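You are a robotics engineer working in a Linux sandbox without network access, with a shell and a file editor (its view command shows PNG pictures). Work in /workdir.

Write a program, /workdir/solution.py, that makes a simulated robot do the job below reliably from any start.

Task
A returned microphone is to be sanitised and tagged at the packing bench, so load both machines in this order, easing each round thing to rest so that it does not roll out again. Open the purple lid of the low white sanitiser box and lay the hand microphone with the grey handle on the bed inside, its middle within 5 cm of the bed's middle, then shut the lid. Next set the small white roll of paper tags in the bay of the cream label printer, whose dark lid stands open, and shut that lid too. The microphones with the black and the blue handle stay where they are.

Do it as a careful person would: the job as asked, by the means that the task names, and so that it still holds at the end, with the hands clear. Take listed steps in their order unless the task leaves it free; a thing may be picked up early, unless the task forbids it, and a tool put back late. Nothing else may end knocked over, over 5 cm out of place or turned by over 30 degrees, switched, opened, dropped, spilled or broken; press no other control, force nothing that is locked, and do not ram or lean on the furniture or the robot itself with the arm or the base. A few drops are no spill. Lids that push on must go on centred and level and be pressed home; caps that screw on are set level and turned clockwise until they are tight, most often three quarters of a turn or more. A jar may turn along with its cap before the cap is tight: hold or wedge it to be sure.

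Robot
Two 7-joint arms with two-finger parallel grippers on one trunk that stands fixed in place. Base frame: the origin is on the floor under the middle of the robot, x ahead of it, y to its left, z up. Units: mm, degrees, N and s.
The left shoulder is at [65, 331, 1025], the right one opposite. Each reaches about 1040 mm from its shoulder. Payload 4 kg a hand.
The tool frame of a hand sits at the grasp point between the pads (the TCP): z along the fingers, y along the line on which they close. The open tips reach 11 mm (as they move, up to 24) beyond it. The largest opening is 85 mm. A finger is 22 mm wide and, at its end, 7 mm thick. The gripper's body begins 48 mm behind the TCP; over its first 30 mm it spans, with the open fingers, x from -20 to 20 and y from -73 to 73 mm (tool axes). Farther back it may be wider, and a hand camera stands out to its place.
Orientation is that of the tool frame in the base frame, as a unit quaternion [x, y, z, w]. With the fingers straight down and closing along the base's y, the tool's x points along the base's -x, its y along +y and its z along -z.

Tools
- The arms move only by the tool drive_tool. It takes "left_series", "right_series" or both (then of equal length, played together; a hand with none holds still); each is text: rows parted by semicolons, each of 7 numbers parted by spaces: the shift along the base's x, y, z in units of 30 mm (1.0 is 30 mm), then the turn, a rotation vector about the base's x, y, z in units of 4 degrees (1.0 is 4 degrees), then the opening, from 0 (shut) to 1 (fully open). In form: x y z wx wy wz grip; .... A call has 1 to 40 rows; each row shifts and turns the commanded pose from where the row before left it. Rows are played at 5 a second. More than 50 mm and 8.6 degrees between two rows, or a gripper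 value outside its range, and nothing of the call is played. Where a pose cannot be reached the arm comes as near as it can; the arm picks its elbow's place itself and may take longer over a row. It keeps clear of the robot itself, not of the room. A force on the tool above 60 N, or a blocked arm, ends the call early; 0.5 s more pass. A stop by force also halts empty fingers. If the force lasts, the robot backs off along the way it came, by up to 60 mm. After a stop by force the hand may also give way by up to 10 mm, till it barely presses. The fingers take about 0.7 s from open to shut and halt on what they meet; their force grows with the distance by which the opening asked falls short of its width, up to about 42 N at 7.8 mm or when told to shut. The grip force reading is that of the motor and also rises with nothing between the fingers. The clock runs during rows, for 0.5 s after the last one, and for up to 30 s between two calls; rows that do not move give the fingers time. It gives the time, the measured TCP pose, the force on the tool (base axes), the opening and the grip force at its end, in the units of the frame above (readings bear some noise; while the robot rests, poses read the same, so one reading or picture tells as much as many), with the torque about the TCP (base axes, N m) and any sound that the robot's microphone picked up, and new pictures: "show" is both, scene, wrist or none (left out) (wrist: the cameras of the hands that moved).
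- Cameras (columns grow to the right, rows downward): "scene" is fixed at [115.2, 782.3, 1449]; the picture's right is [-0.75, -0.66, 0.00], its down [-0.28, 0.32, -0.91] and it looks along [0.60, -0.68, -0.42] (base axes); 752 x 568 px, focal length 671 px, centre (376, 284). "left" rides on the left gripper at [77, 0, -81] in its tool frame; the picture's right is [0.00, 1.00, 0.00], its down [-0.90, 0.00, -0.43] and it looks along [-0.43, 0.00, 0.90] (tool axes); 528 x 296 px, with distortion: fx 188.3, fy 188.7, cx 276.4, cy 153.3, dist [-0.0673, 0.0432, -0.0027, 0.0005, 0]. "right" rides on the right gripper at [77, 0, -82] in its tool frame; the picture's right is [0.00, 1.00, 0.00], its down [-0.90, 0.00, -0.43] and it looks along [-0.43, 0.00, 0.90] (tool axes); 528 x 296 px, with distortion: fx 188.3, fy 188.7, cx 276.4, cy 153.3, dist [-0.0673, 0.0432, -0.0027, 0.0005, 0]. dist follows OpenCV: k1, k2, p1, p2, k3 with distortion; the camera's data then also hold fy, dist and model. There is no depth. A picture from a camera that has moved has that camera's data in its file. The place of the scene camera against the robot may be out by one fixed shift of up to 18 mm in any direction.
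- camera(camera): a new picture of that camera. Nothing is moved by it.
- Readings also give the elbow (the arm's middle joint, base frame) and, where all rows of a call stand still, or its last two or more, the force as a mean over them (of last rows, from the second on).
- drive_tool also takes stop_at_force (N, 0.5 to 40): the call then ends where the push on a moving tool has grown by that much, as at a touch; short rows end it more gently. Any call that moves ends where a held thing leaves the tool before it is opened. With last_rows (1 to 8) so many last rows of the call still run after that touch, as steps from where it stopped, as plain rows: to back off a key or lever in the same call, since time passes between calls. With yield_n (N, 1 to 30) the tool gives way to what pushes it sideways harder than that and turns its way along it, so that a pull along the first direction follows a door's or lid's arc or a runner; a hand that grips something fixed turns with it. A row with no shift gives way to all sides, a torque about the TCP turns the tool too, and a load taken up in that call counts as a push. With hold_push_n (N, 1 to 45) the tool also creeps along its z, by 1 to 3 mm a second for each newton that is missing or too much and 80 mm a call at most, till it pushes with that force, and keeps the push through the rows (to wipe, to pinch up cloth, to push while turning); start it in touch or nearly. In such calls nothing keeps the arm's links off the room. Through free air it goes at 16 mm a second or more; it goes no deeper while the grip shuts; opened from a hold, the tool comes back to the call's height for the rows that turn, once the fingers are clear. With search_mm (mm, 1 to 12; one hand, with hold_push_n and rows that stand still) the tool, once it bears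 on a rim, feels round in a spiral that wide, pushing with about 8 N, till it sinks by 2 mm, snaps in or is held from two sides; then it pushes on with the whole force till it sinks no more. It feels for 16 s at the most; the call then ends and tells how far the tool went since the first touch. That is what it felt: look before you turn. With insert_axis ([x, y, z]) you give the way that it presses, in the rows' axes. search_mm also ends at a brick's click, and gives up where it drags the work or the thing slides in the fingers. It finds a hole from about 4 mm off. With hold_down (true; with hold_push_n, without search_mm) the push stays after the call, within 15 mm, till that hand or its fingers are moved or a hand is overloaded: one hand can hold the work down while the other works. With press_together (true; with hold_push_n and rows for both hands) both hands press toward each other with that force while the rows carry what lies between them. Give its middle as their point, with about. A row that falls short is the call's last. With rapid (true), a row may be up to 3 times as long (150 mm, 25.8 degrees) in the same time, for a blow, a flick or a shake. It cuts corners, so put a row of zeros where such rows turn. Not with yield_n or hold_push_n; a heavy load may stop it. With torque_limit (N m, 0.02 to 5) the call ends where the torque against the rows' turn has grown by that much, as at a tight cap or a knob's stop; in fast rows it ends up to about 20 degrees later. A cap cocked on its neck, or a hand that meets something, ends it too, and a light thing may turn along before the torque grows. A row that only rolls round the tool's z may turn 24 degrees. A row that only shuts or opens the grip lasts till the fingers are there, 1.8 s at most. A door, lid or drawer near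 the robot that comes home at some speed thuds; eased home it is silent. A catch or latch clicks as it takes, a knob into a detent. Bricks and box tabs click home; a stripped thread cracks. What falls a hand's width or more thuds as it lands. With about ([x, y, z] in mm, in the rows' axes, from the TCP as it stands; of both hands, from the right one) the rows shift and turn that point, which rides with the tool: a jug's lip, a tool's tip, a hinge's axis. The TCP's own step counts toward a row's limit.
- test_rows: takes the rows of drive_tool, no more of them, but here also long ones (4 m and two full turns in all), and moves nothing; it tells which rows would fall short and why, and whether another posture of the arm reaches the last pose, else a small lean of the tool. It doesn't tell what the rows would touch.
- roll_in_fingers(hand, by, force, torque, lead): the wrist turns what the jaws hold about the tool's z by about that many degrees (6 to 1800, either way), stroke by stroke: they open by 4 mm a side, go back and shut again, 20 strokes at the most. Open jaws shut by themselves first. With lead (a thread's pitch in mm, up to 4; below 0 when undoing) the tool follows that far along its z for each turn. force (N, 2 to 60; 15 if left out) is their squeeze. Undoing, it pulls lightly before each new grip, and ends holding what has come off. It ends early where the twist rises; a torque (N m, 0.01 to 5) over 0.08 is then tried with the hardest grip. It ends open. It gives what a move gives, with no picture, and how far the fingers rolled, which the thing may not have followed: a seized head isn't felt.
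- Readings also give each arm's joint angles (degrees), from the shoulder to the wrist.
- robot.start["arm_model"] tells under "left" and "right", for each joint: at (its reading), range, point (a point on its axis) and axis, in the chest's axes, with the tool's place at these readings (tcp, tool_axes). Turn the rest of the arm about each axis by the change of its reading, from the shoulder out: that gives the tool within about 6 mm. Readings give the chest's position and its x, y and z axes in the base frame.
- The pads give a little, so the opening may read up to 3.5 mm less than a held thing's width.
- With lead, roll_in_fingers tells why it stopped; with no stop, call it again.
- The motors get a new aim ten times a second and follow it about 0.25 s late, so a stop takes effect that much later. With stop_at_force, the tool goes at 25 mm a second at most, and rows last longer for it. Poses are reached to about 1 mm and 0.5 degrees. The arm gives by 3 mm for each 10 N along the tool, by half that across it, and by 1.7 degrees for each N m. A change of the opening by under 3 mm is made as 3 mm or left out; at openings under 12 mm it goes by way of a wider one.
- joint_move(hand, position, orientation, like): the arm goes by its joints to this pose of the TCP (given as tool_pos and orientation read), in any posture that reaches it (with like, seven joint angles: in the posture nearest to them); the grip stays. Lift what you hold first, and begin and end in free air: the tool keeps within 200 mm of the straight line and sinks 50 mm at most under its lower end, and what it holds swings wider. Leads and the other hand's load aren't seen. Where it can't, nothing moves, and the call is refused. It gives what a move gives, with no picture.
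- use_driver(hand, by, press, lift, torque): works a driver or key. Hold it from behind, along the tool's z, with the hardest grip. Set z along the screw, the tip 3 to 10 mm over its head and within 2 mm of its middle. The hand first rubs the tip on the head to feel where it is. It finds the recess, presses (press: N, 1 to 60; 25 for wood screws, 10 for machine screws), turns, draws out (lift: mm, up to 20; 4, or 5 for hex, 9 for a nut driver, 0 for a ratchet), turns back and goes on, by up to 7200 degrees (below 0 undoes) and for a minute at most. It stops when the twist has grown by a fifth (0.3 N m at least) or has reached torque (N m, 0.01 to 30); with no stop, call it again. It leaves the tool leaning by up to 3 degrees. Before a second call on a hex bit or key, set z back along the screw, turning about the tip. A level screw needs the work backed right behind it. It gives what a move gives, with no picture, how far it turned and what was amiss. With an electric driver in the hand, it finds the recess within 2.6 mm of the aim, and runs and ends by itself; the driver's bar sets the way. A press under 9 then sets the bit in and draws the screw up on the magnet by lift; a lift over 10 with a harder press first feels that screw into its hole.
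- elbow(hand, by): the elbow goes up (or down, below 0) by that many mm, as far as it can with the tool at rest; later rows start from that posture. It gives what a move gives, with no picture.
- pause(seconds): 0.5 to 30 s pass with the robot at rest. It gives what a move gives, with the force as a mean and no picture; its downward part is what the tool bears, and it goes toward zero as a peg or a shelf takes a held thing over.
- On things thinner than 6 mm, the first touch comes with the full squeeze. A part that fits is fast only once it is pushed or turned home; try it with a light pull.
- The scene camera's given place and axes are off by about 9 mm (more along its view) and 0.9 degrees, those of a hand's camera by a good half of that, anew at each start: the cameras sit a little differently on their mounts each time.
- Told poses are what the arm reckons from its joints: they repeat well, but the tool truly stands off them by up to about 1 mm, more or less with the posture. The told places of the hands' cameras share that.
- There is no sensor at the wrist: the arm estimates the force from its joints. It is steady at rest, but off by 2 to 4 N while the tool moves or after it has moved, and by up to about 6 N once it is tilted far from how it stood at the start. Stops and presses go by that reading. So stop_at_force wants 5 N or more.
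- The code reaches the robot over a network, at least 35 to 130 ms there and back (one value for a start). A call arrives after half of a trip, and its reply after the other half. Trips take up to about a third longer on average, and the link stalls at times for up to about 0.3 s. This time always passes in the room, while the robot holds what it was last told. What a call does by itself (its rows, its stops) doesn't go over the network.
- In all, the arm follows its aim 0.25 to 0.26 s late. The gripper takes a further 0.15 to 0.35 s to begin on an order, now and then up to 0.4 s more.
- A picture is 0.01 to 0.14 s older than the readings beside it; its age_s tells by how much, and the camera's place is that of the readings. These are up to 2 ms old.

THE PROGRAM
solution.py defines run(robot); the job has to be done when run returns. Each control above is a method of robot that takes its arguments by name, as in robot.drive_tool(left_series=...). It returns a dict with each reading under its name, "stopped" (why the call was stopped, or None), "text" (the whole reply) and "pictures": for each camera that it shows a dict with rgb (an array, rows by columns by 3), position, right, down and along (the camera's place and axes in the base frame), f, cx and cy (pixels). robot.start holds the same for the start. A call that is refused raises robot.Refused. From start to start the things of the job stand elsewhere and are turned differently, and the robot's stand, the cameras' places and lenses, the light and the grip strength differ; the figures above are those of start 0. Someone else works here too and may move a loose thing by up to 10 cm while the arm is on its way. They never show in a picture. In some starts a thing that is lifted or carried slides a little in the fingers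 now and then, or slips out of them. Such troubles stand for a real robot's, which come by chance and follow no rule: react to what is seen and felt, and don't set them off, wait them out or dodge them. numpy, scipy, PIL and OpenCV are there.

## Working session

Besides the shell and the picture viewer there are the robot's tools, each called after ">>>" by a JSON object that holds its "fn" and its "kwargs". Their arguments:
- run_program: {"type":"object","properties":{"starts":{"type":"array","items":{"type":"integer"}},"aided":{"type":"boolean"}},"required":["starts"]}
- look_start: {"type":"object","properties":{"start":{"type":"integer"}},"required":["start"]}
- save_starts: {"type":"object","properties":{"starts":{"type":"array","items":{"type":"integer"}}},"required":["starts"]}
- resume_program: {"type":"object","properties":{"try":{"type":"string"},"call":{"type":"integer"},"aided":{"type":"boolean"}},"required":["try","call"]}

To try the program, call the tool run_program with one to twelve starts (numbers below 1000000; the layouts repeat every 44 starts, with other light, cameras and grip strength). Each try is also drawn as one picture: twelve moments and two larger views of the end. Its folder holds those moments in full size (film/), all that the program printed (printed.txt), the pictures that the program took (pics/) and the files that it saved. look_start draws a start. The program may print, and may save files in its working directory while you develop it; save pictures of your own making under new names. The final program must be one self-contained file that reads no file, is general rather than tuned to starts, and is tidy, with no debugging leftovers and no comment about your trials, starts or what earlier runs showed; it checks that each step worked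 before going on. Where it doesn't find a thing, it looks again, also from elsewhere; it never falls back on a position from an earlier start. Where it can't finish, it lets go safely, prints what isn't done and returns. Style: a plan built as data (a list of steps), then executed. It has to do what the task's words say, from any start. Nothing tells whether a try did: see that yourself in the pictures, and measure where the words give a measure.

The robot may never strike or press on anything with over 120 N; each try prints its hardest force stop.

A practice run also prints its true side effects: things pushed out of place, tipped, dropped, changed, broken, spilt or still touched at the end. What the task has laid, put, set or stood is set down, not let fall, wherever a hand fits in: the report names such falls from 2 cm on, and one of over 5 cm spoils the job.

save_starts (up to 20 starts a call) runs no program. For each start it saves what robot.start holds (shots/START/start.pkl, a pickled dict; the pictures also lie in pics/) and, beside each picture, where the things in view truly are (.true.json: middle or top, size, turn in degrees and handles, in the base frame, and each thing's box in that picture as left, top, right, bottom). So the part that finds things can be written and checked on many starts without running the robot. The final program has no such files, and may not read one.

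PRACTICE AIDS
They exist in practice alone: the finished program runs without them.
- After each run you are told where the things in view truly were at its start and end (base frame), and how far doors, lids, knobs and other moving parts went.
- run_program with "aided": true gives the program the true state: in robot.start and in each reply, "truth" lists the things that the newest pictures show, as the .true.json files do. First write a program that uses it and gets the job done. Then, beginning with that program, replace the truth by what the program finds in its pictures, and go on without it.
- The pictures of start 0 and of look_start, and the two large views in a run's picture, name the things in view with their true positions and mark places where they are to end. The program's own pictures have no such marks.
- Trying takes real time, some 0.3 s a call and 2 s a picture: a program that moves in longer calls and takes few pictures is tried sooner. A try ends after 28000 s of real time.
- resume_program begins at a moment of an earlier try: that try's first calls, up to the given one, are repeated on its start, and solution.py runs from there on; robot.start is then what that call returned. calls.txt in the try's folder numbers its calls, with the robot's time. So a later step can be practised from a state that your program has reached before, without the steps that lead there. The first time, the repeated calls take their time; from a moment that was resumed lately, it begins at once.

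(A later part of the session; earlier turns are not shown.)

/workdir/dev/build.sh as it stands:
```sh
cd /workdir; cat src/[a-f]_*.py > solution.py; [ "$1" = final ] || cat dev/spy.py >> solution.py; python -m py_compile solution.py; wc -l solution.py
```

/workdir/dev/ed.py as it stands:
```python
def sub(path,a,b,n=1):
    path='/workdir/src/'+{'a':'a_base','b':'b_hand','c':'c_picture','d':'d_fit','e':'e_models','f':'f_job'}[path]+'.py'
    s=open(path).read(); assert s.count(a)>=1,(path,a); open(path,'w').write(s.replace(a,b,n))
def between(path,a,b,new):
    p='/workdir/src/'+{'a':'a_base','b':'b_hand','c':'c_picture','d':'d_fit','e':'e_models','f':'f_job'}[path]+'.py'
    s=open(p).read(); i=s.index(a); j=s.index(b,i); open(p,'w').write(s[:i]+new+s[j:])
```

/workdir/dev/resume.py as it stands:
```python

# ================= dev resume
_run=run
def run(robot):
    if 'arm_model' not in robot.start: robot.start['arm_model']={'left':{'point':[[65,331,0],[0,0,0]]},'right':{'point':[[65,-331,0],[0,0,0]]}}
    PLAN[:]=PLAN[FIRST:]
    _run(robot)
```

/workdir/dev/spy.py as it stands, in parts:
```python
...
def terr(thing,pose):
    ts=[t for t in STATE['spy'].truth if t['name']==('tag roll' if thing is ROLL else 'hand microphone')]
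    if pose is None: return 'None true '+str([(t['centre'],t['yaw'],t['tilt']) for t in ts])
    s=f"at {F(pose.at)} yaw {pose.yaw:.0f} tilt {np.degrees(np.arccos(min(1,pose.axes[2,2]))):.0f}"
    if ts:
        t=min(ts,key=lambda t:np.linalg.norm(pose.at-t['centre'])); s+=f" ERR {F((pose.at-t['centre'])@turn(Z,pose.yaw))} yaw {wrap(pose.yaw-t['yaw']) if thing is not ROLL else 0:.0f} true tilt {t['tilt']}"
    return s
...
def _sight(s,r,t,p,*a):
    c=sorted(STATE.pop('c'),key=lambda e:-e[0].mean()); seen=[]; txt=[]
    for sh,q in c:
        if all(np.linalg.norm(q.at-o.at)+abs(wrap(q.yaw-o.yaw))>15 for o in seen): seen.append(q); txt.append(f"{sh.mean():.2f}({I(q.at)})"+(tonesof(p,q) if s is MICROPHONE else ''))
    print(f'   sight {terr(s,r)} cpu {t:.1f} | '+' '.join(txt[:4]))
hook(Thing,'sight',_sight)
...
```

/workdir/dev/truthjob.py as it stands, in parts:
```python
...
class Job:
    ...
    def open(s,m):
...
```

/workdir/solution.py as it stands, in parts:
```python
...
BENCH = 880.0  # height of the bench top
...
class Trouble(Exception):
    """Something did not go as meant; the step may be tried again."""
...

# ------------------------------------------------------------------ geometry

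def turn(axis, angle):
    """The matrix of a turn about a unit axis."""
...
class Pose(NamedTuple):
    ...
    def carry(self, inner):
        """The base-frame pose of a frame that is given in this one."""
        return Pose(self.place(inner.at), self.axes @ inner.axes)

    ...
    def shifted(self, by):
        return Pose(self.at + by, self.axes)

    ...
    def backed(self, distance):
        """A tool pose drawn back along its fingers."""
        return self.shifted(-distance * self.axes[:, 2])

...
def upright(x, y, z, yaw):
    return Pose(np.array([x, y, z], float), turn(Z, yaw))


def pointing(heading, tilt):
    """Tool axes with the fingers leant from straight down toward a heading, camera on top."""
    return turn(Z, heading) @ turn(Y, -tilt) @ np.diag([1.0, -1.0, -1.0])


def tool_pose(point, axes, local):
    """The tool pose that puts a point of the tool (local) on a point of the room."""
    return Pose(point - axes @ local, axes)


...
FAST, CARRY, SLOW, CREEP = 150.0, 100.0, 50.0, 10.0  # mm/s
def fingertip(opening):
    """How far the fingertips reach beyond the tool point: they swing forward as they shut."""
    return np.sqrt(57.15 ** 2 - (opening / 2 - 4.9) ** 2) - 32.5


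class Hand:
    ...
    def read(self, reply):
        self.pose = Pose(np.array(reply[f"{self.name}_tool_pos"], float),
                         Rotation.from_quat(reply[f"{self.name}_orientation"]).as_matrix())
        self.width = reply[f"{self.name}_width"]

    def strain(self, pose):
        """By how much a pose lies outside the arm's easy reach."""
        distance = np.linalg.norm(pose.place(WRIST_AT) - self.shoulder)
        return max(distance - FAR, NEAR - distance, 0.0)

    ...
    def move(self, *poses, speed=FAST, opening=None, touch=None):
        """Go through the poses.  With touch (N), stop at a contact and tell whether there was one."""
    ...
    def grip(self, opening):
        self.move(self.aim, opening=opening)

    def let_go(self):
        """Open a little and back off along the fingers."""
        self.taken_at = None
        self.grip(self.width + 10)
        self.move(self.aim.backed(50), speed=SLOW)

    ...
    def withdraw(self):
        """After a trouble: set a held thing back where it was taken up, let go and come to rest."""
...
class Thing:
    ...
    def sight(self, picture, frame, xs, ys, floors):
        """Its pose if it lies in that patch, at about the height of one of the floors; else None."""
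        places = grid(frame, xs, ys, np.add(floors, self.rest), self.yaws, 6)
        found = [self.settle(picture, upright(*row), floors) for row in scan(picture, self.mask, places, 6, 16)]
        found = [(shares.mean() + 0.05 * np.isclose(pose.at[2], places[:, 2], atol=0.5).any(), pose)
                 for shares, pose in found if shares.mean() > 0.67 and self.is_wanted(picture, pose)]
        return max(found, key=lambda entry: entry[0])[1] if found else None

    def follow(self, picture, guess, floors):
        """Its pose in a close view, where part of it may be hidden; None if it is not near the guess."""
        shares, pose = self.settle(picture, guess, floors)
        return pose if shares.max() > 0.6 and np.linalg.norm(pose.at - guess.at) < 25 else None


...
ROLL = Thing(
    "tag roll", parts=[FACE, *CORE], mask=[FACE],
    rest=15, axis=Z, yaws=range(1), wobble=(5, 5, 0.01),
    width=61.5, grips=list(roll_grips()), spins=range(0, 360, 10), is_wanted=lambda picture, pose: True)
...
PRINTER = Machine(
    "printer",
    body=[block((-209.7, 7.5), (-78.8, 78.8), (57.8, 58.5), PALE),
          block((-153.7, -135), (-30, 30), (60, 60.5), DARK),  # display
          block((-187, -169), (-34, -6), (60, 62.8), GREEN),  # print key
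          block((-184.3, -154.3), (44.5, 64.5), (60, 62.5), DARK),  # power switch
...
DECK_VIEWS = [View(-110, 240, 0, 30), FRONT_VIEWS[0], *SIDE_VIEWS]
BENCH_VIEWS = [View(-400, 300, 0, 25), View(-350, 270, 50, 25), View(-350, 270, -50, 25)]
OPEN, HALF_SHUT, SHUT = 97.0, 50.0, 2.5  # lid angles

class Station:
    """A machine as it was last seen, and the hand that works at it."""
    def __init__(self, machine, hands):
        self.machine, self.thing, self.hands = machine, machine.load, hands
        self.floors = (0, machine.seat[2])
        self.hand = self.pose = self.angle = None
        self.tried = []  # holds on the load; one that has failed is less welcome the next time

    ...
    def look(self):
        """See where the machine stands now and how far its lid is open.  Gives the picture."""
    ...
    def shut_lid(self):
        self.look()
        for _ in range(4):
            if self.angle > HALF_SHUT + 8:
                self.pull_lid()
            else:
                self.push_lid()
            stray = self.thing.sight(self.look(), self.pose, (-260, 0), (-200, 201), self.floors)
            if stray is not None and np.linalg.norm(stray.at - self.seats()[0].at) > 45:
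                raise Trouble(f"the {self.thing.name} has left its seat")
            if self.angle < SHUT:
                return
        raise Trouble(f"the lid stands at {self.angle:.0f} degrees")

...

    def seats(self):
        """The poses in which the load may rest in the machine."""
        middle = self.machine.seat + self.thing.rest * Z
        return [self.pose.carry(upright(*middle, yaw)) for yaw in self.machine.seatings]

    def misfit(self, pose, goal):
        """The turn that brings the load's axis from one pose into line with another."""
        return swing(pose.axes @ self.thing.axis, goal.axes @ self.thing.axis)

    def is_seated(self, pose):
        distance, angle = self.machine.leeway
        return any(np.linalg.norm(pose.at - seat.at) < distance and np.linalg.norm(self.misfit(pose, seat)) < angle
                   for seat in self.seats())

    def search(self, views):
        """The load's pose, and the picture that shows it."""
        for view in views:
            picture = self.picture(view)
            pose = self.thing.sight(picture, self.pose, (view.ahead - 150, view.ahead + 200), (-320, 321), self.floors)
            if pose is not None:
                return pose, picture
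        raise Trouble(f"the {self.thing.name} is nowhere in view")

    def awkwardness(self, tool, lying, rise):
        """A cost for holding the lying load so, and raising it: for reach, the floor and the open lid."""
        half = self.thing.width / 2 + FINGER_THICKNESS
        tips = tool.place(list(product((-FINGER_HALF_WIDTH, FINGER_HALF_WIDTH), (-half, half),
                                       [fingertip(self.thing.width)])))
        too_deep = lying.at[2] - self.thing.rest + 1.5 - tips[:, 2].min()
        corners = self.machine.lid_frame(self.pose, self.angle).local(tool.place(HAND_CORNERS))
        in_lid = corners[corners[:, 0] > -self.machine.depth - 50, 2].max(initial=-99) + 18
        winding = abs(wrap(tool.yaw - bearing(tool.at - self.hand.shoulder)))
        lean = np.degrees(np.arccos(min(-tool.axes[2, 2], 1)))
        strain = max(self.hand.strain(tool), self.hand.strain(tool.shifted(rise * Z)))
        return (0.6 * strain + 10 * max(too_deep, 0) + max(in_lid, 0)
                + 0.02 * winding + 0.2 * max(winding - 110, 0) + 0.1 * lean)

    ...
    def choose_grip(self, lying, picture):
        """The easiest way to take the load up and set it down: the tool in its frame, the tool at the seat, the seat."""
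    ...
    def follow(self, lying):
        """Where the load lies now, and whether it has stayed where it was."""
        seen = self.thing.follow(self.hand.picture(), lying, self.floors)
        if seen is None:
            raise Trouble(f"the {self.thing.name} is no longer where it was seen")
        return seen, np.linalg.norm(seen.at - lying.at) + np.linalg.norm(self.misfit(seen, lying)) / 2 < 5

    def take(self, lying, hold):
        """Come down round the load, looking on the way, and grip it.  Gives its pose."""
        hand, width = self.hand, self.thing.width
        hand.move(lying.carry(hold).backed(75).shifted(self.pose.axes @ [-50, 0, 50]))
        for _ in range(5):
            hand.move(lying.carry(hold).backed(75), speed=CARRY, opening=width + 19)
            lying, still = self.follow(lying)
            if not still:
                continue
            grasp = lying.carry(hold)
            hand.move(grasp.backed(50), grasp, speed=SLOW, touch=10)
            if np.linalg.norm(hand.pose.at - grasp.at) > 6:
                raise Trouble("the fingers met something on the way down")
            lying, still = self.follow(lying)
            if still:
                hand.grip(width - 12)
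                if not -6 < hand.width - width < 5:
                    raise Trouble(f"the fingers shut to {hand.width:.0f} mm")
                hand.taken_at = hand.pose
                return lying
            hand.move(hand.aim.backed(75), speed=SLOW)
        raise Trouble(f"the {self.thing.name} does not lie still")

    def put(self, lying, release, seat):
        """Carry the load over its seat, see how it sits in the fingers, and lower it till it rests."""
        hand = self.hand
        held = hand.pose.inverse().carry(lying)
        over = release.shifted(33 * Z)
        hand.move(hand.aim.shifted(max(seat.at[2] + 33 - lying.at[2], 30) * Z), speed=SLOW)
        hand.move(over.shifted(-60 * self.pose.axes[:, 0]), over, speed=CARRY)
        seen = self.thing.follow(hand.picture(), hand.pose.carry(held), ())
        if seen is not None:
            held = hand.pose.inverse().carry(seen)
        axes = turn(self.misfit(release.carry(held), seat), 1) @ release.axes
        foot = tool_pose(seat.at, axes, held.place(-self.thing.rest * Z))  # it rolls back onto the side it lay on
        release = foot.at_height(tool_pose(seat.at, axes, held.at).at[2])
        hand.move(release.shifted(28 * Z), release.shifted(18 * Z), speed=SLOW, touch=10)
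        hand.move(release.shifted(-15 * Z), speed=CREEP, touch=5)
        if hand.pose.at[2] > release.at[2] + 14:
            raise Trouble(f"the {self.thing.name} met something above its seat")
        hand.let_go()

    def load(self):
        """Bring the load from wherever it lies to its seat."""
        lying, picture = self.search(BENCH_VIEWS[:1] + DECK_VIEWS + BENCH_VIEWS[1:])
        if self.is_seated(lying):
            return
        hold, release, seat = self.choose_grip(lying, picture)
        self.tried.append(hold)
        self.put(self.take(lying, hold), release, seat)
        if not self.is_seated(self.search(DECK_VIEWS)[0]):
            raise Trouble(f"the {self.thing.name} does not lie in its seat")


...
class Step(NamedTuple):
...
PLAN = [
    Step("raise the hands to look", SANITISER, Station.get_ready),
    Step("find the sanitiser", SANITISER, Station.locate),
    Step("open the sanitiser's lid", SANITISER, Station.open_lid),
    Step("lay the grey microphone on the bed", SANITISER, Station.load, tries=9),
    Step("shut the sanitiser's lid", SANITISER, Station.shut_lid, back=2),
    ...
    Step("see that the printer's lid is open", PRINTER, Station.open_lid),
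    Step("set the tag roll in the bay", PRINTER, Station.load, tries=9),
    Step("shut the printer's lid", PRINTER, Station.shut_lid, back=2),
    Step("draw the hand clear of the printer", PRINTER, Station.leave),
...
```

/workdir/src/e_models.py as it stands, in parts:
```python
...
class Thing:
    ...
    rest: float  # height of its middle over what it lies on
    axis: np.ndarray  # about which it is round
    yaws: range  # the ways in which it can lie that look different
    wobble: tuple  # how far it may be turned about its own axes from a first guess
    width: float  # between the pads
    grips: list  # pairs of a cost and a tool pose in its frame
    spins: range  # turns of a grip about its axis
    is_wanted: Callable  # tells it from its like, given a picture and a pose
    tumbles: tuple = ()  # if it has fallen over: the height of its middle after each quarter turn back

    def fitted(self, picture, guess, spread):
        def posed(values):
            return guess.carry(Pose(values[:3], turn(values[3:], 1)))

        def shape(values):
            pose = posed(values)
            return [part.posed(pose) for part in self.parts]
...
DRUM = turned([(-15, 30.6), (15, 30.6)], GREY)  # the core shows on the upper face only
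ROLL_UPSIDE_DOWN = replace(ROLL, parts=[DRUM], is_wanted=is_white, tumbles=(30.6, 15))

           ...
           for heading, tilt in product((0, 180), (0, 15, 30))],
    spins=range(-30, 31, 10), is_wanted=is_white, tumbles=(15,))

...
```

```bash
cd /workdir && cat > /tmp/e.py <<'EOF'
exec(open('dev/ed.py').read())
sub('e','''    tumbles: tuple = ()''','''    sure: float = 0.67  # the least support with which it counts as seen
    tumbles: tuple = ()''')
sub('e','shares.mean() > 0.67 and','shares.mean() > self.sure and')
sub('e','is_wanted=is_white, tumbles=(30.6, 15))','is_wanted=is_white, sure=0.8, tumbles=(30.6, 15))')
sub('e','is_wanted=is_white, tumbles=(15,))','is_wanted=is_white, sure=0.85, tumbles=(15,))')
sub('f','''OPEN, HALF_SHUT, SHUT''','''ALL_VIEWS = BENCH_VIEWS[:1] + DECK_VIEWS + BENCH_VIEWS[1:]
TURNING_PLACE = np.array([-390.0, 0, 0])  # bare bench in front of a machine
OPEN, HALF_SHUT, SHUT''')
sub('f','''        self.machine, self.thing, self.hands = machine, machine.load, hands
        self.floors = (0, machine.seat[2])
''','''        self.machine, self.hands = machine, hands
        self.thing = machine.load  # the model of the load as it was last seen to lie
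''')
sub('f','''            stray = self.thing.sight(self.look(), self.pose, (-260, 0), (-200, 201), self.floors)''',
'''            stray = self.thing.sight(self.look(), self.pose, (-260, 0), (-200, 201), self.machine.floors)''')
between('f','    def seats(self):','    def misfit(','''    def seats(self):
        """The poses in which the load may rest in the machine or, if it has fallen over, on the turning place."""
        place, yaws = (TURNING_PLACE, (90, -90)) if self.thing.tumbles else (self.machine.seat, self.machine.seatings)
        return [self.pose.carry(upright(*(place + self.thing.rest * Z), yaw)) for yaw in yaws]

''')
between('f','    def search(self, views):','    def awkwardness(','''    def search(self, views, upsets=()):
        """The load's pose, and the picture that shows it.  If it is not seen lying as it should, the upsets are tried."""
        picture = cache(self.picture)
        for thing, view in product((self.machine.load, *upsets), views):
            ahead = (view.ahead - 150, view.ahead + 200)
            pose = thing.sight(picture(view), self.pose, ahead, (-320, 321), self.machine.floors)
            if pose is not None:
                self.thing = thing
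                return pose, picture(view)
        raise Trouble(f"the {self.thing.name} is nowhere in view")

''')
sub('f','lying, self.floors)','lying, self.machine.floors)')
between('f','    def take(self, lying, hold):','    def put(','''    def reach(self, *poses):
        """Bring the open fingers round the load, feeling for anything in their way."""
        self.hand.move(*poses, speed=SLOW, touch=10)
        if np.linalg.norm(self.hand.pose.at - poses[-1].at) > 6:
            raise Trouble("the fingers met something on the way down")

    def clasp(self):
        hand, width = self.hand, self.thing.width
        hand.grip(width - 12)
        if not -6 < hand.width - width < 5:
            raise Trouble(f"the fingers shut to {hand.width:.0f} mm")
        hand.taken_at = hand.pose

    def take(self, lying, hold):
        """Come down round the load, looking on the way, and grip it.  Gives its pose."""
        hand = self.hand
        hand.move(lying.carry(hold).backed(75).shifted(self.pose.axes @ [-50, 0, 50]))
        for _ in range(5):
            hand.move(lying.carry(hold).backed(75), speed=CARRY, opening=self.thing.width + 19)
            lying, still = self.follow(lying)
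            if not still:
                continue
            self.reach(lying.carry(hold).backed(50), lying.carry(hold))
            lying, still = self.follow(lying)
            if still:
                self.clasp()
                return lying
            hand.move(hand.aim.backed(75), speed=SLOW)
        raise Trouble(f"the {self.thing.name} does not lie still")

''')
sub('f','''        over = release.shifted(33 * Z)
        hand.move(hand.aim.shifted(max(seat.at[2] + 33 - lying.at[2], 30) * Z), speed=SLOW)
''','''        level = BENCH + self.machine.seat[2] + self.thing.rest + 33  # of its middle, clear of the deck
        over = release.shifted((level - seat.at[2]) * Z)
        hand.move(hand.aim.shifted(max(level - lying.at[2], 30) * Z), speed=SLOW)
''')
between('f','    def load(self):','\n\n# ------','''    def bring(self, lying, picture):
        """Take the load from where the picture shows it and set it on its seat."""
        hold, release, seat = self.choose_grip(lying, picture)
        self.tried.append(hold)
        self.put(self.take(lying, hold), release, seat)

    def load(self):
        lying, picture = self.search(ALL_VIEWS)
        if self.is_seated(lying):
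            return
        self.bring(lying, picture)
        if not self.is_seated(self.search(DECK_VIEWS)[0]):
            raise Trouble(f"the {self.thing.name} does not lie in its seat")

    # ---- a load that has fallen over

    def tumble(self):
        """Turn the load over on the turning place, a quarter turn with each grip."""
        hand, width = self.hand, self.thing.width
        start, end, aloft = 55, -35, 50  # the hand's tilts, and the height of the load's middle between them

        def tool(height, tilt, side):
            return tool_pose(self.pose.place(TURNING_PLACE + height * Z), pointing(self.pose.yaw + side, tilt),
                             (fingertip(width) - 3) * Z)

        side = min((90, -90), key=lambda side: hand.strain(tool(aloft, start, side)))
        hand.move(tool(aloft, start, side).backed(50), opening=width + 19)
        for before, after in zip((self.thing.rest, *self.thing.tumbles), self.thing.tumbles):
            self.reach(tool(before, start, side))
            self.clasp()
            hand.move(tool(aloft, start, side), tool(aloft, end, side), tool(after + 8, end, side), speed=SLOW)
            hand.move(tool(after - 8, end, side), speed=CREEP, touch=5)
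            hand.taken_at = None
            hand.grip(width + 19)
        hand.let_go()

    def right_load(self):
        """See that the load lies the right way up; if it has fallen over, turn it back."""
        for _ in range(3):
            lying, picture = self.search(ALL_VIEWS, self.machine.upsets)
            if not self.thing.tumbles:
                return
            self.bring(lying, picture)
            self.tumble()
        raise Trouble(f"the {self.thing.name} has not come to lie the right way up")
''')
sub('f','''    Step("set the tag roll in the bay", PRINTER, Station.load, tries=9),
    Step("shut the printer's lid", PRINTER, Station.shut_lid, back=2),''','''    Step("see that the tag roll lies the right way up", PRINTER, Station.right_load, tries=6),
    Step("set the tag roll in the bay", PRINTER, Station.load, tries=9, back=1),
    Step("shut the printer's lid", PRINTER, Station.shut_lid, back=3),''')
EOF
python /tmp/e.py && grep -n "self.floors" src/*; sed -i "s/if thing is ROLL else 'hand microphone'/if thing.name=='tag roll' else 'hand microphone'/; s/if thing is not ROLL else 0/if thing is MICROPHONE else 0/; s/print(f'   sight {terr(s,r)}/print(f'   sight {terr(s,r)} T{len(s.tumbles)}/" dev/spy.py; sh dev/build.sh; (cat dev/resume.py; echo "FIRST=6") >> solution.py; tail -5 runs/015_start124/calls.txt; grep -n "INJECT\|Could" runs/015_start124/log.txt runs/015_start129/log.txt; ls runs/015_start124
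```

```text
1112 solution.py
342 687.3 s joint_move
343 688.1 s drive_tool
344 689.6 s drive_tool
345 693.6 s drive_tool
346 695.6 s joint_move
runs/015_start124/log.txt:43:Could not lay the grey microphone on the bed: INJECTED at -213 -4 107.
runs/015_start124/log.txt:129:Could not set the tag roll in the bay: INJECTED at -216 34 125.
runs/015_start124/log.txt:157:Could not set the tag roll in the bay: the tag roll is nowhere in view.
runs/015_start124/log.txt:185:Could not set the tag roll in the bay: the tag roll is nowhere in view.
runs/015_start124/log.txt:213:Could not set the tag roll in the bay: the tag roll is nowhere in view.
runs/015_start124/log.txt:241:Could not set the tag roll in the bay: the tag roll is nowhere in view.
runs/015_start124/log.txt:269:Could not set the tag roll in the bay: the tag roll is nowhere in view.
runs/015_start124/log.txt:297:Could not set the tag roll in the bay: the tag roll is nowhere in view.
runs/015_start124/log.txt:325:Could not set the tag roll in the bay: the tag roll is nowhere in view.
runs/015_start124/log.txt:353:Could not set the tag roll in the bay: the tag roll is nowhere in view.
runs/015_start129/log.txt:43:Could not lay the grey microphone on the bed: INJECTED at -225 65 108.
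runs/015_start129/log.txt:61:Could not lay the grey microphone on the bed: the grey microphone is no longer where it was seen.
runs/015_start129/log.txt:76:Could not lay the grey microphone on the bed: the grey microphone is no longer where it was seen.
runs/015_start129/log.txt:94:Could not lay the grey microphone on the bed: the grey microphone is no longer where it was seen.
runs/015_start129/log.txt:109:Could not lay the grey microphone on the bed: the grey microphone is no longer where it was seen.
runs/015_start129/log.txt:199:Could not set the tag roll in the bay: it slipped out of the right hand.
runs/015_start129/log.txt:227:Could not set the tag roll in the bay: the tag roll is nowhere in view.
runs/015_start129/log.txt:255:Could not set the tag roll in the bay: the tag roll is nowhere in view.
runs/015_start129/log.txt:283:Could not set the tag roll in the bay: the tag roll is nowhere in view.
runs/015_start129/log.txt:311:Could not set the tag roll in the bay: the tag roll is nowhere in view.
runs/015_start129/log.txt:339:Could not set the tag roll in the bay: the tag roll is nowhere in view.
runs/015_start129/log.txt:367:Could not set the tag roll in the bay: the tag roll is nowhere in view.
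runs/015_start129/log.txt:395:Could not set the tag roll in the bay: the tag roll is nowhere in view.
runs/015_start129/log.txt:423:Could not set the tag roll in the bay: the tag roll is nowhere in view.
calls.txt
film
film.png
log.txt
pics
printed.txt
shots.pkl
solution.py
```

```bash
cd /workdir && sed -n 129,136p runs/015_start124/log.txt | cut -c1-120
```

```text
Could not set the tag roll in the bay: INJECTED at -216 34 125.
#125 t269 ld withdraw p 419.9 249.7 1200.2 F 0 -4 2 w 85.0 0 j 4 -27 -15 120 18 35 -31 el -131 351 1399  
#126 t270 lj withdraw.unwind p 419.9 249.7 1200.2 F 0 -4 2 w 85.0 0 j 4 -27 -15 120 18 35 -31 el -131 351 1399  
#127 t271 rd withdraw.let_go.grip p 450.9 -585.6 1005.4 F -1 2 0 w 85.0 0 j 84 -29 100 107 35 51 -10 el 51 -528 1396  
#128 t272 rd withdraw.let_go p 434.1 -580.3 1052.9 F -1 2 0 w 85.0 0 j 75 -26 91 103 30 58 -6 el 26 -505 1406  
#129 t276 rd withdraw p 419.5 -250.1 1200.7 F -1 0 3 w 85.0 0 j 32 -25 -2 120 40 44 -54 el -90 -429 1405  
#130 t278 rj withdraw.unwind p 419.9 -250.3 1199.2 F -1 2 2 w 85.0 0 j 5 -27 -15 120 19 35 -32 el -130 -351 1400  
#131 t280 rd load.search p 272.5 -455.7 1129.5 F 1 1 0 w 85.0 0 j -8 -27 4 115 16 71 -36 el -130 -309 1400  
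```

>>> {"fn": "resume_program", "kwargs": {"try": "015_start129", "call": 192, "aided": true}}

```text
start 129: the program ran to its end; ended at 630 s after 134 calls; force stops 0; side effects: none; picture: runs/018_start129/film.png
truly, at the start (base frame, mm): microphone sanitiser lid middle [879.0, 410.0, 966.0], turned to -0.0 degrees (shut 0.0, open 100.0); hand microphone middle [657.0, 513.0, 902.0], turned 103.0 degrees; tag roll middle [600.0, -21.0, 895.0], turned 103.0 degrees; label printer roll bay top [900.0, -130.0, 942.0], turned -90.0 degrees; label printer lid middle [986.0, -130.0, 992.0], turned to 100.0 degrees (shut 0.0, open 100.0); battery pack middle [500.0, 200.0, 890.0], turned -90.0 degrees; hand microphone middle [490.0, 431.0, 902.0], turned -80.0 degrees; battery pack middle [500.0, 90.0, 890.0], turned -80.0 degrees; hand microphone middle [560.0, 441.0, 902.0], turned -85.0 degrees; uncrimped badge middle [510.0, -270.0, 883.0], turned -90.0 degrees; field recorder  switch middle [619.0, 160.0, 919.0], turned to -7.0 degrees (shut -7.0, open 7.0); uncrimped badge middle [510.0, -340.0, 883.0], turned -90.0 degrees; field recorder record key middle [626.0, 95.0, 917.0], slid to -0.0 (shut 0.0, open 3.0); uncrimped badge middle [510.0, -410.0, 883.0], turned -90.0 degrees
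truly, at the end (base frame, mm): microphone sanitiser lid middle [879.0, 410.0, 966.0], turned to -0.0 degrees (shut 0.0, open 100.0); tag roll middle [899.0, -129.0, 957.0], turned -7.0 degrees; label printer roll bay top [900.0, -130.0, 942.0], turned -90.0 degrees; label printer lid middle [897.0, -130.0, 971.0], turned to -0.0 degrees (shut 0.0, open 100.0); battery pack middle [500.0, 200.0, 890.0], turned -90.0 degrees; uncrimped badge middle [510.0, -270.0, 883.0], turned -90.0 degrees; uncrimped badge middle [510.0, -340.0, 883.0], turned -90.0 degrees; hand microphone middle [490.0, 431.0, 902.0], turned -80.0 degrees; field recorder  switch middle [619.0, 160.0, 919.0], turned to -7.0 degrees (shut -7.0, open 7.0); battery pack middle [500.0, 90.0, 890.0], turned -80.0 degrees; uncrimped badge middle [510.0, -410.0, 883.0], turned -90.0 degrees; badge press lever middle [758.0, -370.0, 1120.0], turned to -42.0 degrees (shut -42.0, open 0.0); hand microphone middle [560.0, 441.0, 902.0], turned -85.0 degrees; field recorder record key middle [626.0, 95.0, 917.0], slid to -0.0 (shut 0.0, open 3.0); field recorder middle [707.0, 121.0, 904.0], turned -86.0 degrees; field recorder battery lid middle [731.0, 123.0, 936.0], turned to -0.0 degrees (shut 0.0, open 100.0)
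truly, parts that move: microphone sanitiser lid turns from 0 (shut) to 100 (open) degrees: -0 at the start, -0 to -0 on the way, -0 at the end; label printer lid turns from 0 (shut) to 100 (open) degrees: 100 at the start, -0 to 100 on the way, -0 at the end; field recorder  switch turns from -7 (shut) to 7 (open) degrees: -7 at the start, -7 to -7 on the way, -7 at the end; field recorder record key slides from 0 (shut) to 3 (open) mm: -0 at the start, -0 to -0 on the way, -0 at the end; badge press lever turns from -42 (shut) to 0 (open) degrees: -42 at the start, -42 to -42 on the way, -42 at the end; field recorder battery lid turns from 0 (shut) to 100 (open) degrees: -0 at the start, -0 to -0 on the way, -0 at the end; label printer print key slides from 0 (shut) to 3 (open) mm: -0 at the start, -0 to -0 on the way, -0 at the end; label printer power switch turns from -7 (shut) to 7 (open) degrees: -7 at the start, -7 to -7 on the way, -7 at the end
Could not set the tag roll in the bay: it slipped out of the right hand.
Both machines are loaded and shut.
```

```bash
cd /workdir && cut -c1-190 runs/018_start129/log.txt | sed -n 20,150p
```

```text
   sight None true [([634.0, 1.0, 895.0], 15.0, 180)] T0 cpu 1.1 | 0.34(616 97 957) 0.33(620 126 925) 0.33(671 134 922) 0.31(628 79 895)
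#22 t416 rd right_load.search p 796.6 -130.8 1064.9 F 0 -0 1 w 85.2 0 j 5 52 -49 40 53 73 -35 el 388 -311 1288  
#24 pic 7 right right_load.search
   sight None true [([634.0, 1.0, 895.0], 15.0, 180)] T0 cpu 1.3 | 0.34(894 122 921) 0.25(886 -136 957) 0.25(804 -383 895) 0.21(869 -454 895)
#25 t420 rd right_load.search p 749.3 -131.3 1065.2 F -1 -0 -0 w 85.2 0 j 4 33 -33 84 70 37 -72 el 288 -323 1378  
#27 pic 8 right right_load.search
   sight None true [([634.0, 1.0, 895.0], 15.0, 180)] T0 cpu 1.2 | 0.32(808 -383 895) 0.31(900 80 957) 0.31(978 -439 957) 0.22(886 -136 957)
#28 t426 rd right_load.search p 783.2 -166.0 1070.9 F -0 0 0 w 85.2 0 j -10 60 -74 31 45 82 47 el 416 -405 1237  
#30 pic 9 right right_load.search
   sight None true [([634.0, 1.0, 895.0], 15.0, 180)] T0 cpu 1.1 | 0.42(769 -74 907) 0.27(772 -88 940) 0.20(893 -140 921) 0.19(831 -71 895)
#31 t433 rd right_load.search p 761.6 -114.7 1066.5 F 0 -2 0 w 85.2 0 j 20 54 -34 32 57 87 -102 el 379 -222 1278  
#33 pic 10 right right_load.search
   sight None true [([634.0, 1.0, 895.0], 15.0, 180)] T0 cpu 1.2 | 0.46(771 -74 909) 0.41(772 -67 895) 0.34(768 -93 947) 0.25(867 -135 982)
#34 t441 rd right_load.search p 579.6 -156.5 1098.0 F -1 -2 0 w 85.2 0 j -33 42 -87 79 41 71 3 el 289 -491 1339  
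#36 pic 11 right right_load.search
   sight None true [([634.0, 1.0, 895.0], 15.0, 180)] T0 cpu 1.1 | 0.39(627 81 896) 0.38(623 123 921) 0.33(626 61 921) 0.32(635 1 895)
#37 t447 rd right_load.search p 579.1 -104.8 1097.9 F -2 -2 -0 w 85.2 0 j 18 38 -41 56 49 97 -99 el 304 -256 1360  
#39 pic 12 right right_load.search
   sight None true [([634.0, 1.0, 895.0], 15.0, 180)] T0 cpu 1.1 | 0.32(753 -88 949) 0.23(711 -131 895) 0.22(699 -301 921) 0.21(693 -130 921)
   sight at 634.4 1.9 895.0 yaw 0 tilt 0 ERR 0.4 0.9 0.0 yaw 0 true tilt 180 T2 cpu 0.9 | 0.93(634 2 895) 0.53(712 -129 895) 0.53(632 84 895) 0.51(619 98 955)
   grip hold -1.9 -2.2 15.0 take lean 20 hd 50 cost 2.4 put lean 20 hd 20 cost 2.0 cpu 0.1
#40 t454 rd right_load.bring.take p 567.3 -20.1 1030.9 F -1 -0 0 w 85.2 0 j -8 46 -75 76 49 70 -12 el 356 -381 1319  
#41 t456 rd right_load.bring.take p 617.2 -20.7 980.0 F -0 -2 -0 w 81.1 0 j -5 53 -71 71 52 67 -8 el 389 -371 1284  
#43 pic 13 right bring.take.follow
   follow 1.00 moved 2.1 at 635.9 0.5 895.0 yaw 0 tilt 0 ERR 1.9 -0.5 0.0 yaw 0 true tilt 180
#44 t461 rd bring.take.reach p 635.0 -1.2 910.4 F -0 -3 2 w 81.1 0 j -2 59 -67 72 56 61 -11 el 417 -354 1247  
#46 pic 14 right bring.take.follow
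   follow 0.97 moved 0.7 at 636.6 0.5 895.0 yaw 0 tilt 0 ERR 2.6 -0.5 0.0 yaw 0 true tilt 180
#47 t463 rd take.clasp.grip p 634.9 -1.2 910.9 F -1 -2 2 w 61.6 41 j -2 59 -67 72 57 61 -11 el 416 -354 1247  
#48 t466 rd right_load.bring.put p 634.9 -1.4 1005.7 F -1 -1 -2 w 61.6 42 j -1 54 -70 62 51 72 -5 el 395 -344 1280  
#49 t470 rd right_load.bring.put p 559.2 -134.7 1005.2 F -2 -0 0 w 61.6 42 j -20 36 -69 92 47 60 -38 el 285 -422 1368  
#51 pic 15 right right_load.bring.put
   follow 1.00 moved 1.2 at 561.6 -135.0 988.6 yaw -30 tilt 2 ERR 1.9 -0.0 -1.4 yaw 0 true tilt 180
#52 t475 rd right_load.bring.put p 558.9 -132.9 929.5 F -2 -1 -1 w 61.6 42 j -16 39 -62 102 57 48 -48 el 307 -412 1355  
#53 t478 rd right_load.bring.put p 559.0 -132.9 911.3 F 0 -0 2 w 61.6 42 j -16 40 -60 103 60 46 -51 el 316 -410 1349 stopped in row 11 (right hand): the force on the tool changed by as much 
#54 t479 rd put.let_go.grip p 558.9 -132.9 911.3 F 0 -0 2 w 71.5 0 j -16 40 -60 103 60 46 -51 el 316 -410 1349  
#55 t480 rd bring.put.let_go p 541.2 -139.2 958.4 F -1 1 -0 w 71.5 0 j -20 35 -66 102 53 50 -46 el 280 -420 1372  
#56 t484 rd right_load.tumble p 561.0 -186.8 968.9 F 1 -1 0 w 80.4 0 j -47 85 -103 88 44 67 52 el 337 -644 1068  
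#57 t487 rd right_load.tumble.reach p 560.6 -145.9 904.7 F 1 -2 2 w 80.4 0 j -44 90 -99 92 51 60 50 el 356 -629 1028  
#58 t488 rd tumble.clasp.grip p 560.9 -146.6 904.6 F 1 -2 2 w 61.9 42 j -44 90 -99 92 51 60 50 el 356 -629 1028  
#59 t494 rd right_load.tumble p 560.7 -124.8 932.1 F -1 0 0 w 61.9 42 j 21 58 -43 55 56 107 34 el 394 -206 1249  
#60 t496 rd right_load.tumble p 561.1 -124.7 925.4 F -2 -2 1 w 61.9 42 j 21 59 -43 56 56 106 34 el 396 -206 1247 stopped in row 6 (right hand): the force on the tool changed by as much as  
#61 t497 rd right_load.tumble.grip p 561.1 -124.7 925.4 F -2 -2 1 w 80.8 0 j 21 59 -43 56 56 106 34 el 396 -206 1247  
#62 t501 rd right_load.tumble.reach p 561.0 -145.3 920.1 F -0 -1 -0 w 80.8 0 j -44 77 -84 91 29 50 65 el 345 -624 1123  
#63 t503 rd tumble.clasp.grip p 561.2 -145.4 920.2 F 0 -0 0 w 61.6 41 j -44 77 -84 91 29 50 65 el 345 -624 1123  
#64 t508 rd right_load.tumble p 561.0 -123.9 915.7 F -2 -2 -1 w 61.6 42 j 22 59 -42 57 56 105 34 el 397 -205 1244  
#65 t510 rd right_load.tumble p 561.0 -123.5 906.7 F -2 -1 2 w 61.6 42 j 22 60 -42 57 56 104 33 el 399 -204 1241 stopped in row 7 (right hand): the force on the tool changed by as much as  
#66 t511 rd right_load.tumble.grip p 561.0 -123.6 906.6 F -2 -1 1 w 80.4 0 j 22 60 -42 57 56 104 33 el 399 -204 1241  
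#67 t512 rd tumble.let_go.grip p 561.0 -123.5 906.7 F -2 -1 1 w 85.2 0 j 22 60 -42 57 56 104 33 el 399 -204 1241  
#68 t514 rd right_load.tumble.let_go p 560.5 -95.9 947.3 F -3 -1 1 w 85.2 0 j 26 59 -41 48 55 110 38 el 387 -178 1242  
#69 t517 rd right_load.search p 519.2 -134.9 1129.4 F -2 -1 -3 w 85.2 0 j -0 13 -39 85 25 66 -43 el 150 -338 1436  
#71 pic 16 right right_load.search
   sight at 562.1 -133.0 895.0 yaw 0 tilt 0 ERR 2.1 -0.0 0.0 yaw 0 true tilt 0 T0 cpu 1.1 | 1.00(562 -133 895) 0.44(629 79 895) 0.42(617 148 900) 0.42(624 63 921)
#72 t520 rd load.search p 518.8 -134.4 1129.3 F -1 -0 -1 w 85.2 0 j -0 13 -39 85 25 66 -43 el 150 -337 1436  
#74 pic 17 right load.search
   sight at 562.1 -133.0 895.0 yaw 0 tilt 0 ERR 2.1 -0.1 0.0 yaw 0 true tilt 0 T0 cpu 1.0 | 1.00(562 -133 895) 0.34(628 79 895) 0.34(619 124 927) 0.32(615 97 957)
   grip hold -6.0 -2.2 15.2 take lean 38 hd 20 cost 3.8 put lean 38 hd 10 cost 3.9 cpu 0.1
#75 t524 rd load.bring.take p 463.8 -153.2 1019.3 F -2 -1 1 w 85.2 0 j -14 0 -39 125 12 17 -15 el 57 -336 1446  
#76 t526 rd load.bring.take p 513.5 -153.5 970.5 F 0 -2 -2 w 81.1 0 j 3 12 -22 125 43 8 -43 el 143 -331 1437  
#78 pic 18 right bring.take.follow
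   follow 0.92 1.00 1.00 moved 0.8 at 561.6 -133.7 895.0 yaw 0 tilt 0 ERR 1.6 -0.7 0.0 yaw 0 true tilt 0
#79 t531 rd bring.take.reach p 555.8 -137.4 910.7 F -1 -1 1 w 81.1 0 j 30 23 12 123 49 -5 -51 el 204 -252 1413  
#81 pic 19 right bring.take.follow
   follow 0.98 1.00 1.00 moved 0.9 at 562.4 -134.1 895.0 yaw 0 tilt 0 ERR 2.4 -1.1 -0.0 yaw 0 true tilt 0
#82 t535 rd take.clasp.grip p 556.0 -137.6 911.6 F -1 -1 3 w 61.9 42 j 31 23 12 123 49 -5 -51 el 203 -251 1413  
#83 t537 rd load.bring.put p 555.8 -137.7 998.8 F 1 -1 -0 w 49.2 0 j -8 16 -36 114 41 18 -39 el 172 -352 1430 stopped in row 10 (right hand): the held thing left the tool; the commanded 
Could not set the tag roll in the bay: it slipped out of the right hand.
#84 t538 ld withdraw p 420.4 249.3 1199.9 F -0 -1 0 w 85.2 0 j 4 -27 -16 120 19 35 -32 el -131 348 1399  
#85 t539 lj withdraw.unwind p 419.5 250.2 1199.6 F -1 -1 0 w 85.2 0 j 4 -27 -16 120 19 35 -32 el -132 349 1399  
#86 t540 rd withdraw.let_go.grip p 555.9 -137.6 998.9 F 1 -0 0 w 59.2 0 j -8 16 -36 114 41 18 -39 el 173 -352 1430  
#87 t542 rd withdraw.let_go p 527.2 -148.8 1038.7 F 0 -1 -0 w 59.2 0 j -22 10 -49 114 26 23 -25 el 119 -362 1440  
#88 t544 rd withdraw p 419.1 -250.3 1199.6 F -1 0 -1 w 59.2 0 j -20 -31 -24 120 -11 34 -1 el -149 -261 1383  
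#89 t546 rj withdraw.unwind p 420.0 -249.9 1199.2 F -3 -1 -1 w 59.2 0 j 4 -27 -15 120 18 35 -31 el -130 -350 1400  
#90 t548 rd right_load.search p 518.7 -132.6 1129.9 F 0 -1 2 w 85.2 0 j 7 12 -30 85 22 65 -41 el 141 -326 1438  
#92 pic 20 right right_load.search
   sight at 561.0 -135.4 895.0 yaw 0 tilt 0 ERR 2.0 -0.4 0.0 yaw 0 true tilt 0 T0 cpu 1.1 | 1.00(561 -135 895) 0.37(618 38 957) 0.37(614 98 957) 0.37(624 63 921)
#93 t551 rd load.search p 518.1 -133.4 1129.3 F -2 0 2 w 85.2 0 j 7 11 -30 85 22 65 -41 el 140 -327 1438  
#95 pic 21 right load.search
   sight at 561.0 -135.4 895.0 yaw 0 tilt 0 ERR 2.0 -0.5 0.0 yaw 0 true tilt 0 T0 cpu 1.0 | 1.00(561 -135 895) 0.42(619 149 901) 0.29(619 128 921) 0.27(712 -129 895)
   grip hold -5.6 -3.2 15.2 take lean 38 hd 30 cost 4.0 put lean 38 hd 10 cost 3.9 cpu 0.1
#96 t556 rd load.bring.take p 466.0 -162.9 1019.4 F 0 -0 1 w 85.2 0 j -12 0 -28 125 -28 20 38 el 57 -336 1446  
#97 t557 rd load.bring.take p 514.8 -161.8 969.1 F -0 -3 2 w 81.1 0 j -11 13 -29 124 -25 8 39 el 150 -354 1435  
#99 pic 22 right bring.take.follow
   follow 0.94 1.00 1.00 moved 0.9 at 561.2 -136.3 895.0 yaw 0 tilt 0 ERR 2.1 -1.3 0.0 yaw 0 true tilt 0
#100 t562 rd bring.take.reach p 555.7 -139.6 910.7 F -0 -2 1 w 81.1 0 j -3 25 -24 122 -23 -3 38 el 238 -346 1406  
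#102 pic 23 right bring.take.follow
   follow 1.00 1.00 1.00 moved 0.9 at 561.9 -136.7 895.0 yaw 0 tilt 0 ERR 2.9 -1.7 -0.0 yaw 0 true tilt 0
#103 t565 rd take.clasp.grip p 555.6 -139.4 911.1 F -1 -2 2 w 61.9 42 j -3 25 -24 122 -23 -3 38 el 237 -346 1406  
#104 t568 rd load.bring.put p 555.9 -140.1 1006.2 F 1 -0 -1 w 61.9 42 j 4 13 -13 114 -20 17 32 el 154 -328 1435  
#105 t572 rd load.bring.put p 894.0 -132.7 1005.5 F -2 -1 -1 w 61.9 42 j 18 56 13 36 -11 50 0 el 396 -228 1257  
#107 pic 24 right load.bring.put
   follow 0.82 1.00 1.00 moved 0.8 at 900.6 -132.3 988.9 yaw -20 tilt 1 ERR 1.9 -0.7 -0.1 yaw 0 true tilt 0
#108 t574 rd load.bring.put p 893.1 -130.9 992.9 F -1 0 -1 w 61.9 42 j 19 56 14 40 -11 46 1 el 393 -224 1260  
#109 t578 rd load.bring.put p 893.8 -131.1 973.6 F -1 -0 0 w 61.9 42 j 19 56 13 42 -11 43 1 el 395 -223 1256 stopped in row 13 (right hand): the force on the tool changed by as much as 
#110 t579 rd put.let_go.grip p 893.8 -131.1 973.4 F -1 0 -0 w 72.8 0 j 19 56 13 42 -11 43 1 el 395 -223 1256  
#111 t581 rd bring.put.let_go p 862.0 -136.5 1012.5 F 0 -2 0 w 72.8 0 j 20 49 13 50 -10 43 1 el 364 -227 1297  
#112 t582 rd load.search p 795.3 -131.2 1066.0 F -2 0 -1 w 85.2 0 j 25 46 19 43 -7 64 -13 el 335 -206 1318  
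#114 pic 25 right load.search
   sight at 899.8 -129.4 957.0 yaw 0 tilt 0 ERR 0.8 -0.4 0.0 yaw 0 true tilt 0 T0 cpu 1.0 | 0.90(900 -129 957) 0.39(934 123 921) 0.33(802 -394 884) 0.27(892 78 921)
#115 t586 rd shut_lid.look p 748.1 -131.3 1065.8 F -3 -1 1 w 85.2 0 j 42 31 31 85 3 20 -24 el 226 -187 1384  
#117 pic 26 right shut_lid.look
   measure printer 1.13 951.2 -129.9 0.5 100.8 ERR 1.2 0.1 0.5 0.8 cpu 1.3
#118 t590 rd shut_lid.pull_lid p 956.0 -129.7 1075.2 F -1 -2 1 w 62.4 0 j 27 55 27 49 -1 17 -23 el 370 -177 1264  
#119 t593 rd shut_lid.pull_lid p 996.5 -129.3 1056.3 F -0 -2 0 w 62.4 0 j 23 63 25 34 -2 23 -23 el 408 -188 1214  
#120 t594 rd shut_lid.pull_lid.grip p 996.6 -130.5 1056.3 F -2 -6 0 w 43.9 24 j 23 63 25 34 -2 23 -23 el 408 -188 1213  
#121 t598 rd shut_lid.pull_lid p 897.4 -130.8 1065.2 F -1 -0 0 w 39.1 0 j 23 53 18 36 -3 48 -16 el 373 -205 1276 stopped in row 12 (right hand): the held thing left the tool; the commanded 
#122 t598 rd shut_lid.pull_lid.grip p 897.3 -130.6 1065.2 F -1 -1 -0 w 62.4 0 j 23 53 18 37 -3 48 -16 el 373 -205 1277  
#123 t600 rd shut_lid.pull_lid p 862.1 -130.7 1100.4 F -1 -1 1 w 62.4 0 j 25 46 19 44 -2 47 -16 el 338 -206 1315  
#124 t601 rd shut_lid.look p 748.4 -133.2 1065.1 F -1 -2 1 w 85.2 0 j 41 30 29 86 6 19 -26 el 227 -193 1386  
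#126 pic 27 right shut_lid.look
   measure printer 1.10 951.5 -129.6 0.6 42.0 ERR 1.5 0.4 0.6 0.2 cpu 1.2
   sight None true [([899.0, -129.0, 957.0], -7.0, 0)] T0 cpu 1.0 | 0.38(891 -129 944) 0.35(917 -314 895) 0.21(836 -71 895) 0.21(860 51 957)
#127 t608 rd shut_lid.push_lid p 918.3 -131.1 1070.0 F -1 -1 -0 w 0.0 34 j 19 55 14 34 -4 46 -13 el 386 -221 1267  
#128 t611 rd shut_lid.push_lid p 857.8 -130.7 1024.0 F -1 -1 0 w 0.0 34 j 22 53 14 38 -2 56 -15 el 375 -210 1277  
#129 t620 rd shut_lid.push_lid p 851.4 -131.0 1011.3 F 0 -2 6 w 0.0 32 j 23 51 14 44 -2 51 -16 el 367 -208 1286  {'heard': 'thud'}
#130 t621 rd shut_lid.push_lid p 821.0 -131.1 1045.0 F -2 -1 -2 w 0.0 34 j 24 46 15 48 -1 53 -16 el 339 -210 1316  
#131 t623 rd shut_lid.look p 749.5 -131.8 1064.2 F -1 -2 -0 w 84.8 0 j 40 30 27 86 9 19 -28 el 229 -196 1386  
#133 pic 28 right shut_lid.look
   measure printer 1.30 951.6 -129.7 0.6 0.1 ERR 1.6 0.3 0.6 0.1 cpu 1.4
   sight None true [([899.0, -129.0, 957.0], -7.0, 0)] T0 cpu 1.2 | 0.25(860 51 957) 0.21(837 -71 895) 0.19(828 -80 921) 0.19(784 -321 957)
#134 t630 rd leave p 421.3 -250.6 1200.2 F -2 -0 -1 w 84.8 0 j 81 -30 21 121 63 67 -76 el 33 -536 1391  
Both machines are loaded and shut.
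```

View /workdir/runs/018_start129/film.png

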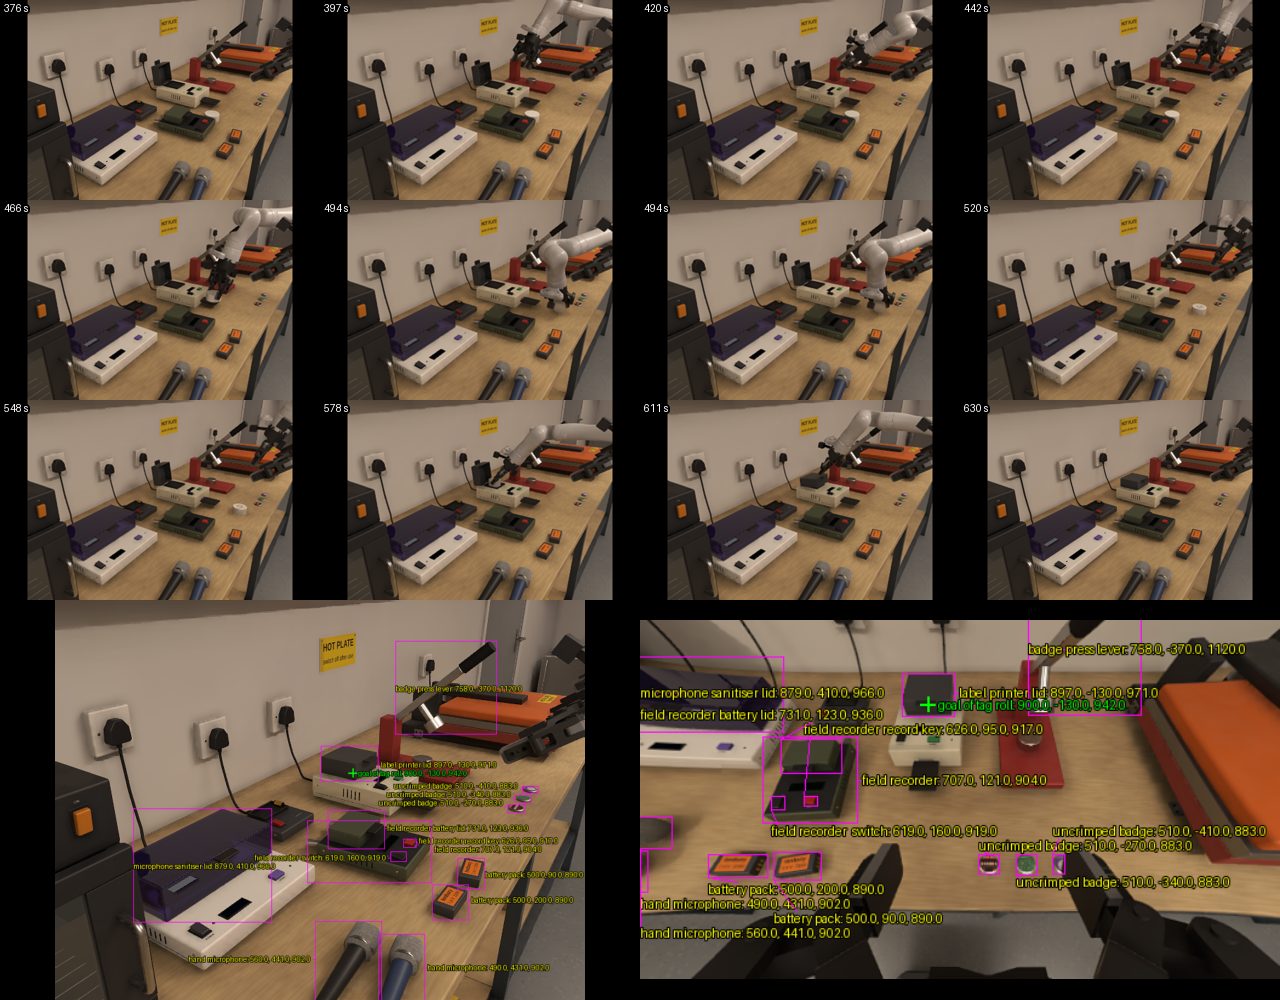

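```bash
cd /workdir && cat > dev/flip.py <<'EOF'

# ================= dev: upset the roll first
def upset(self):
    lying,picture=self.search(ALL_VIEWS)
    k=int(self.hand.robot.start['pictures']['scene']['rgb'].sum())%2
    self.thing=replace(ROLL,tumbles=(30.6,15) if k else (30.6,))
    print('Could UPSET',self.thing.tumbles)
    self.bring(lying,picture); self.tumble(); self.hand.withdraw()
PLAN[:]=[PLAN[0],PLAN[6],Step('upset',PRINTER,upset),PLAN[8],PLAN[9]]
EOF
sh dev/build.sh; cat dev/flip.py >> solution.py
```

```text
1112 solution.py
```

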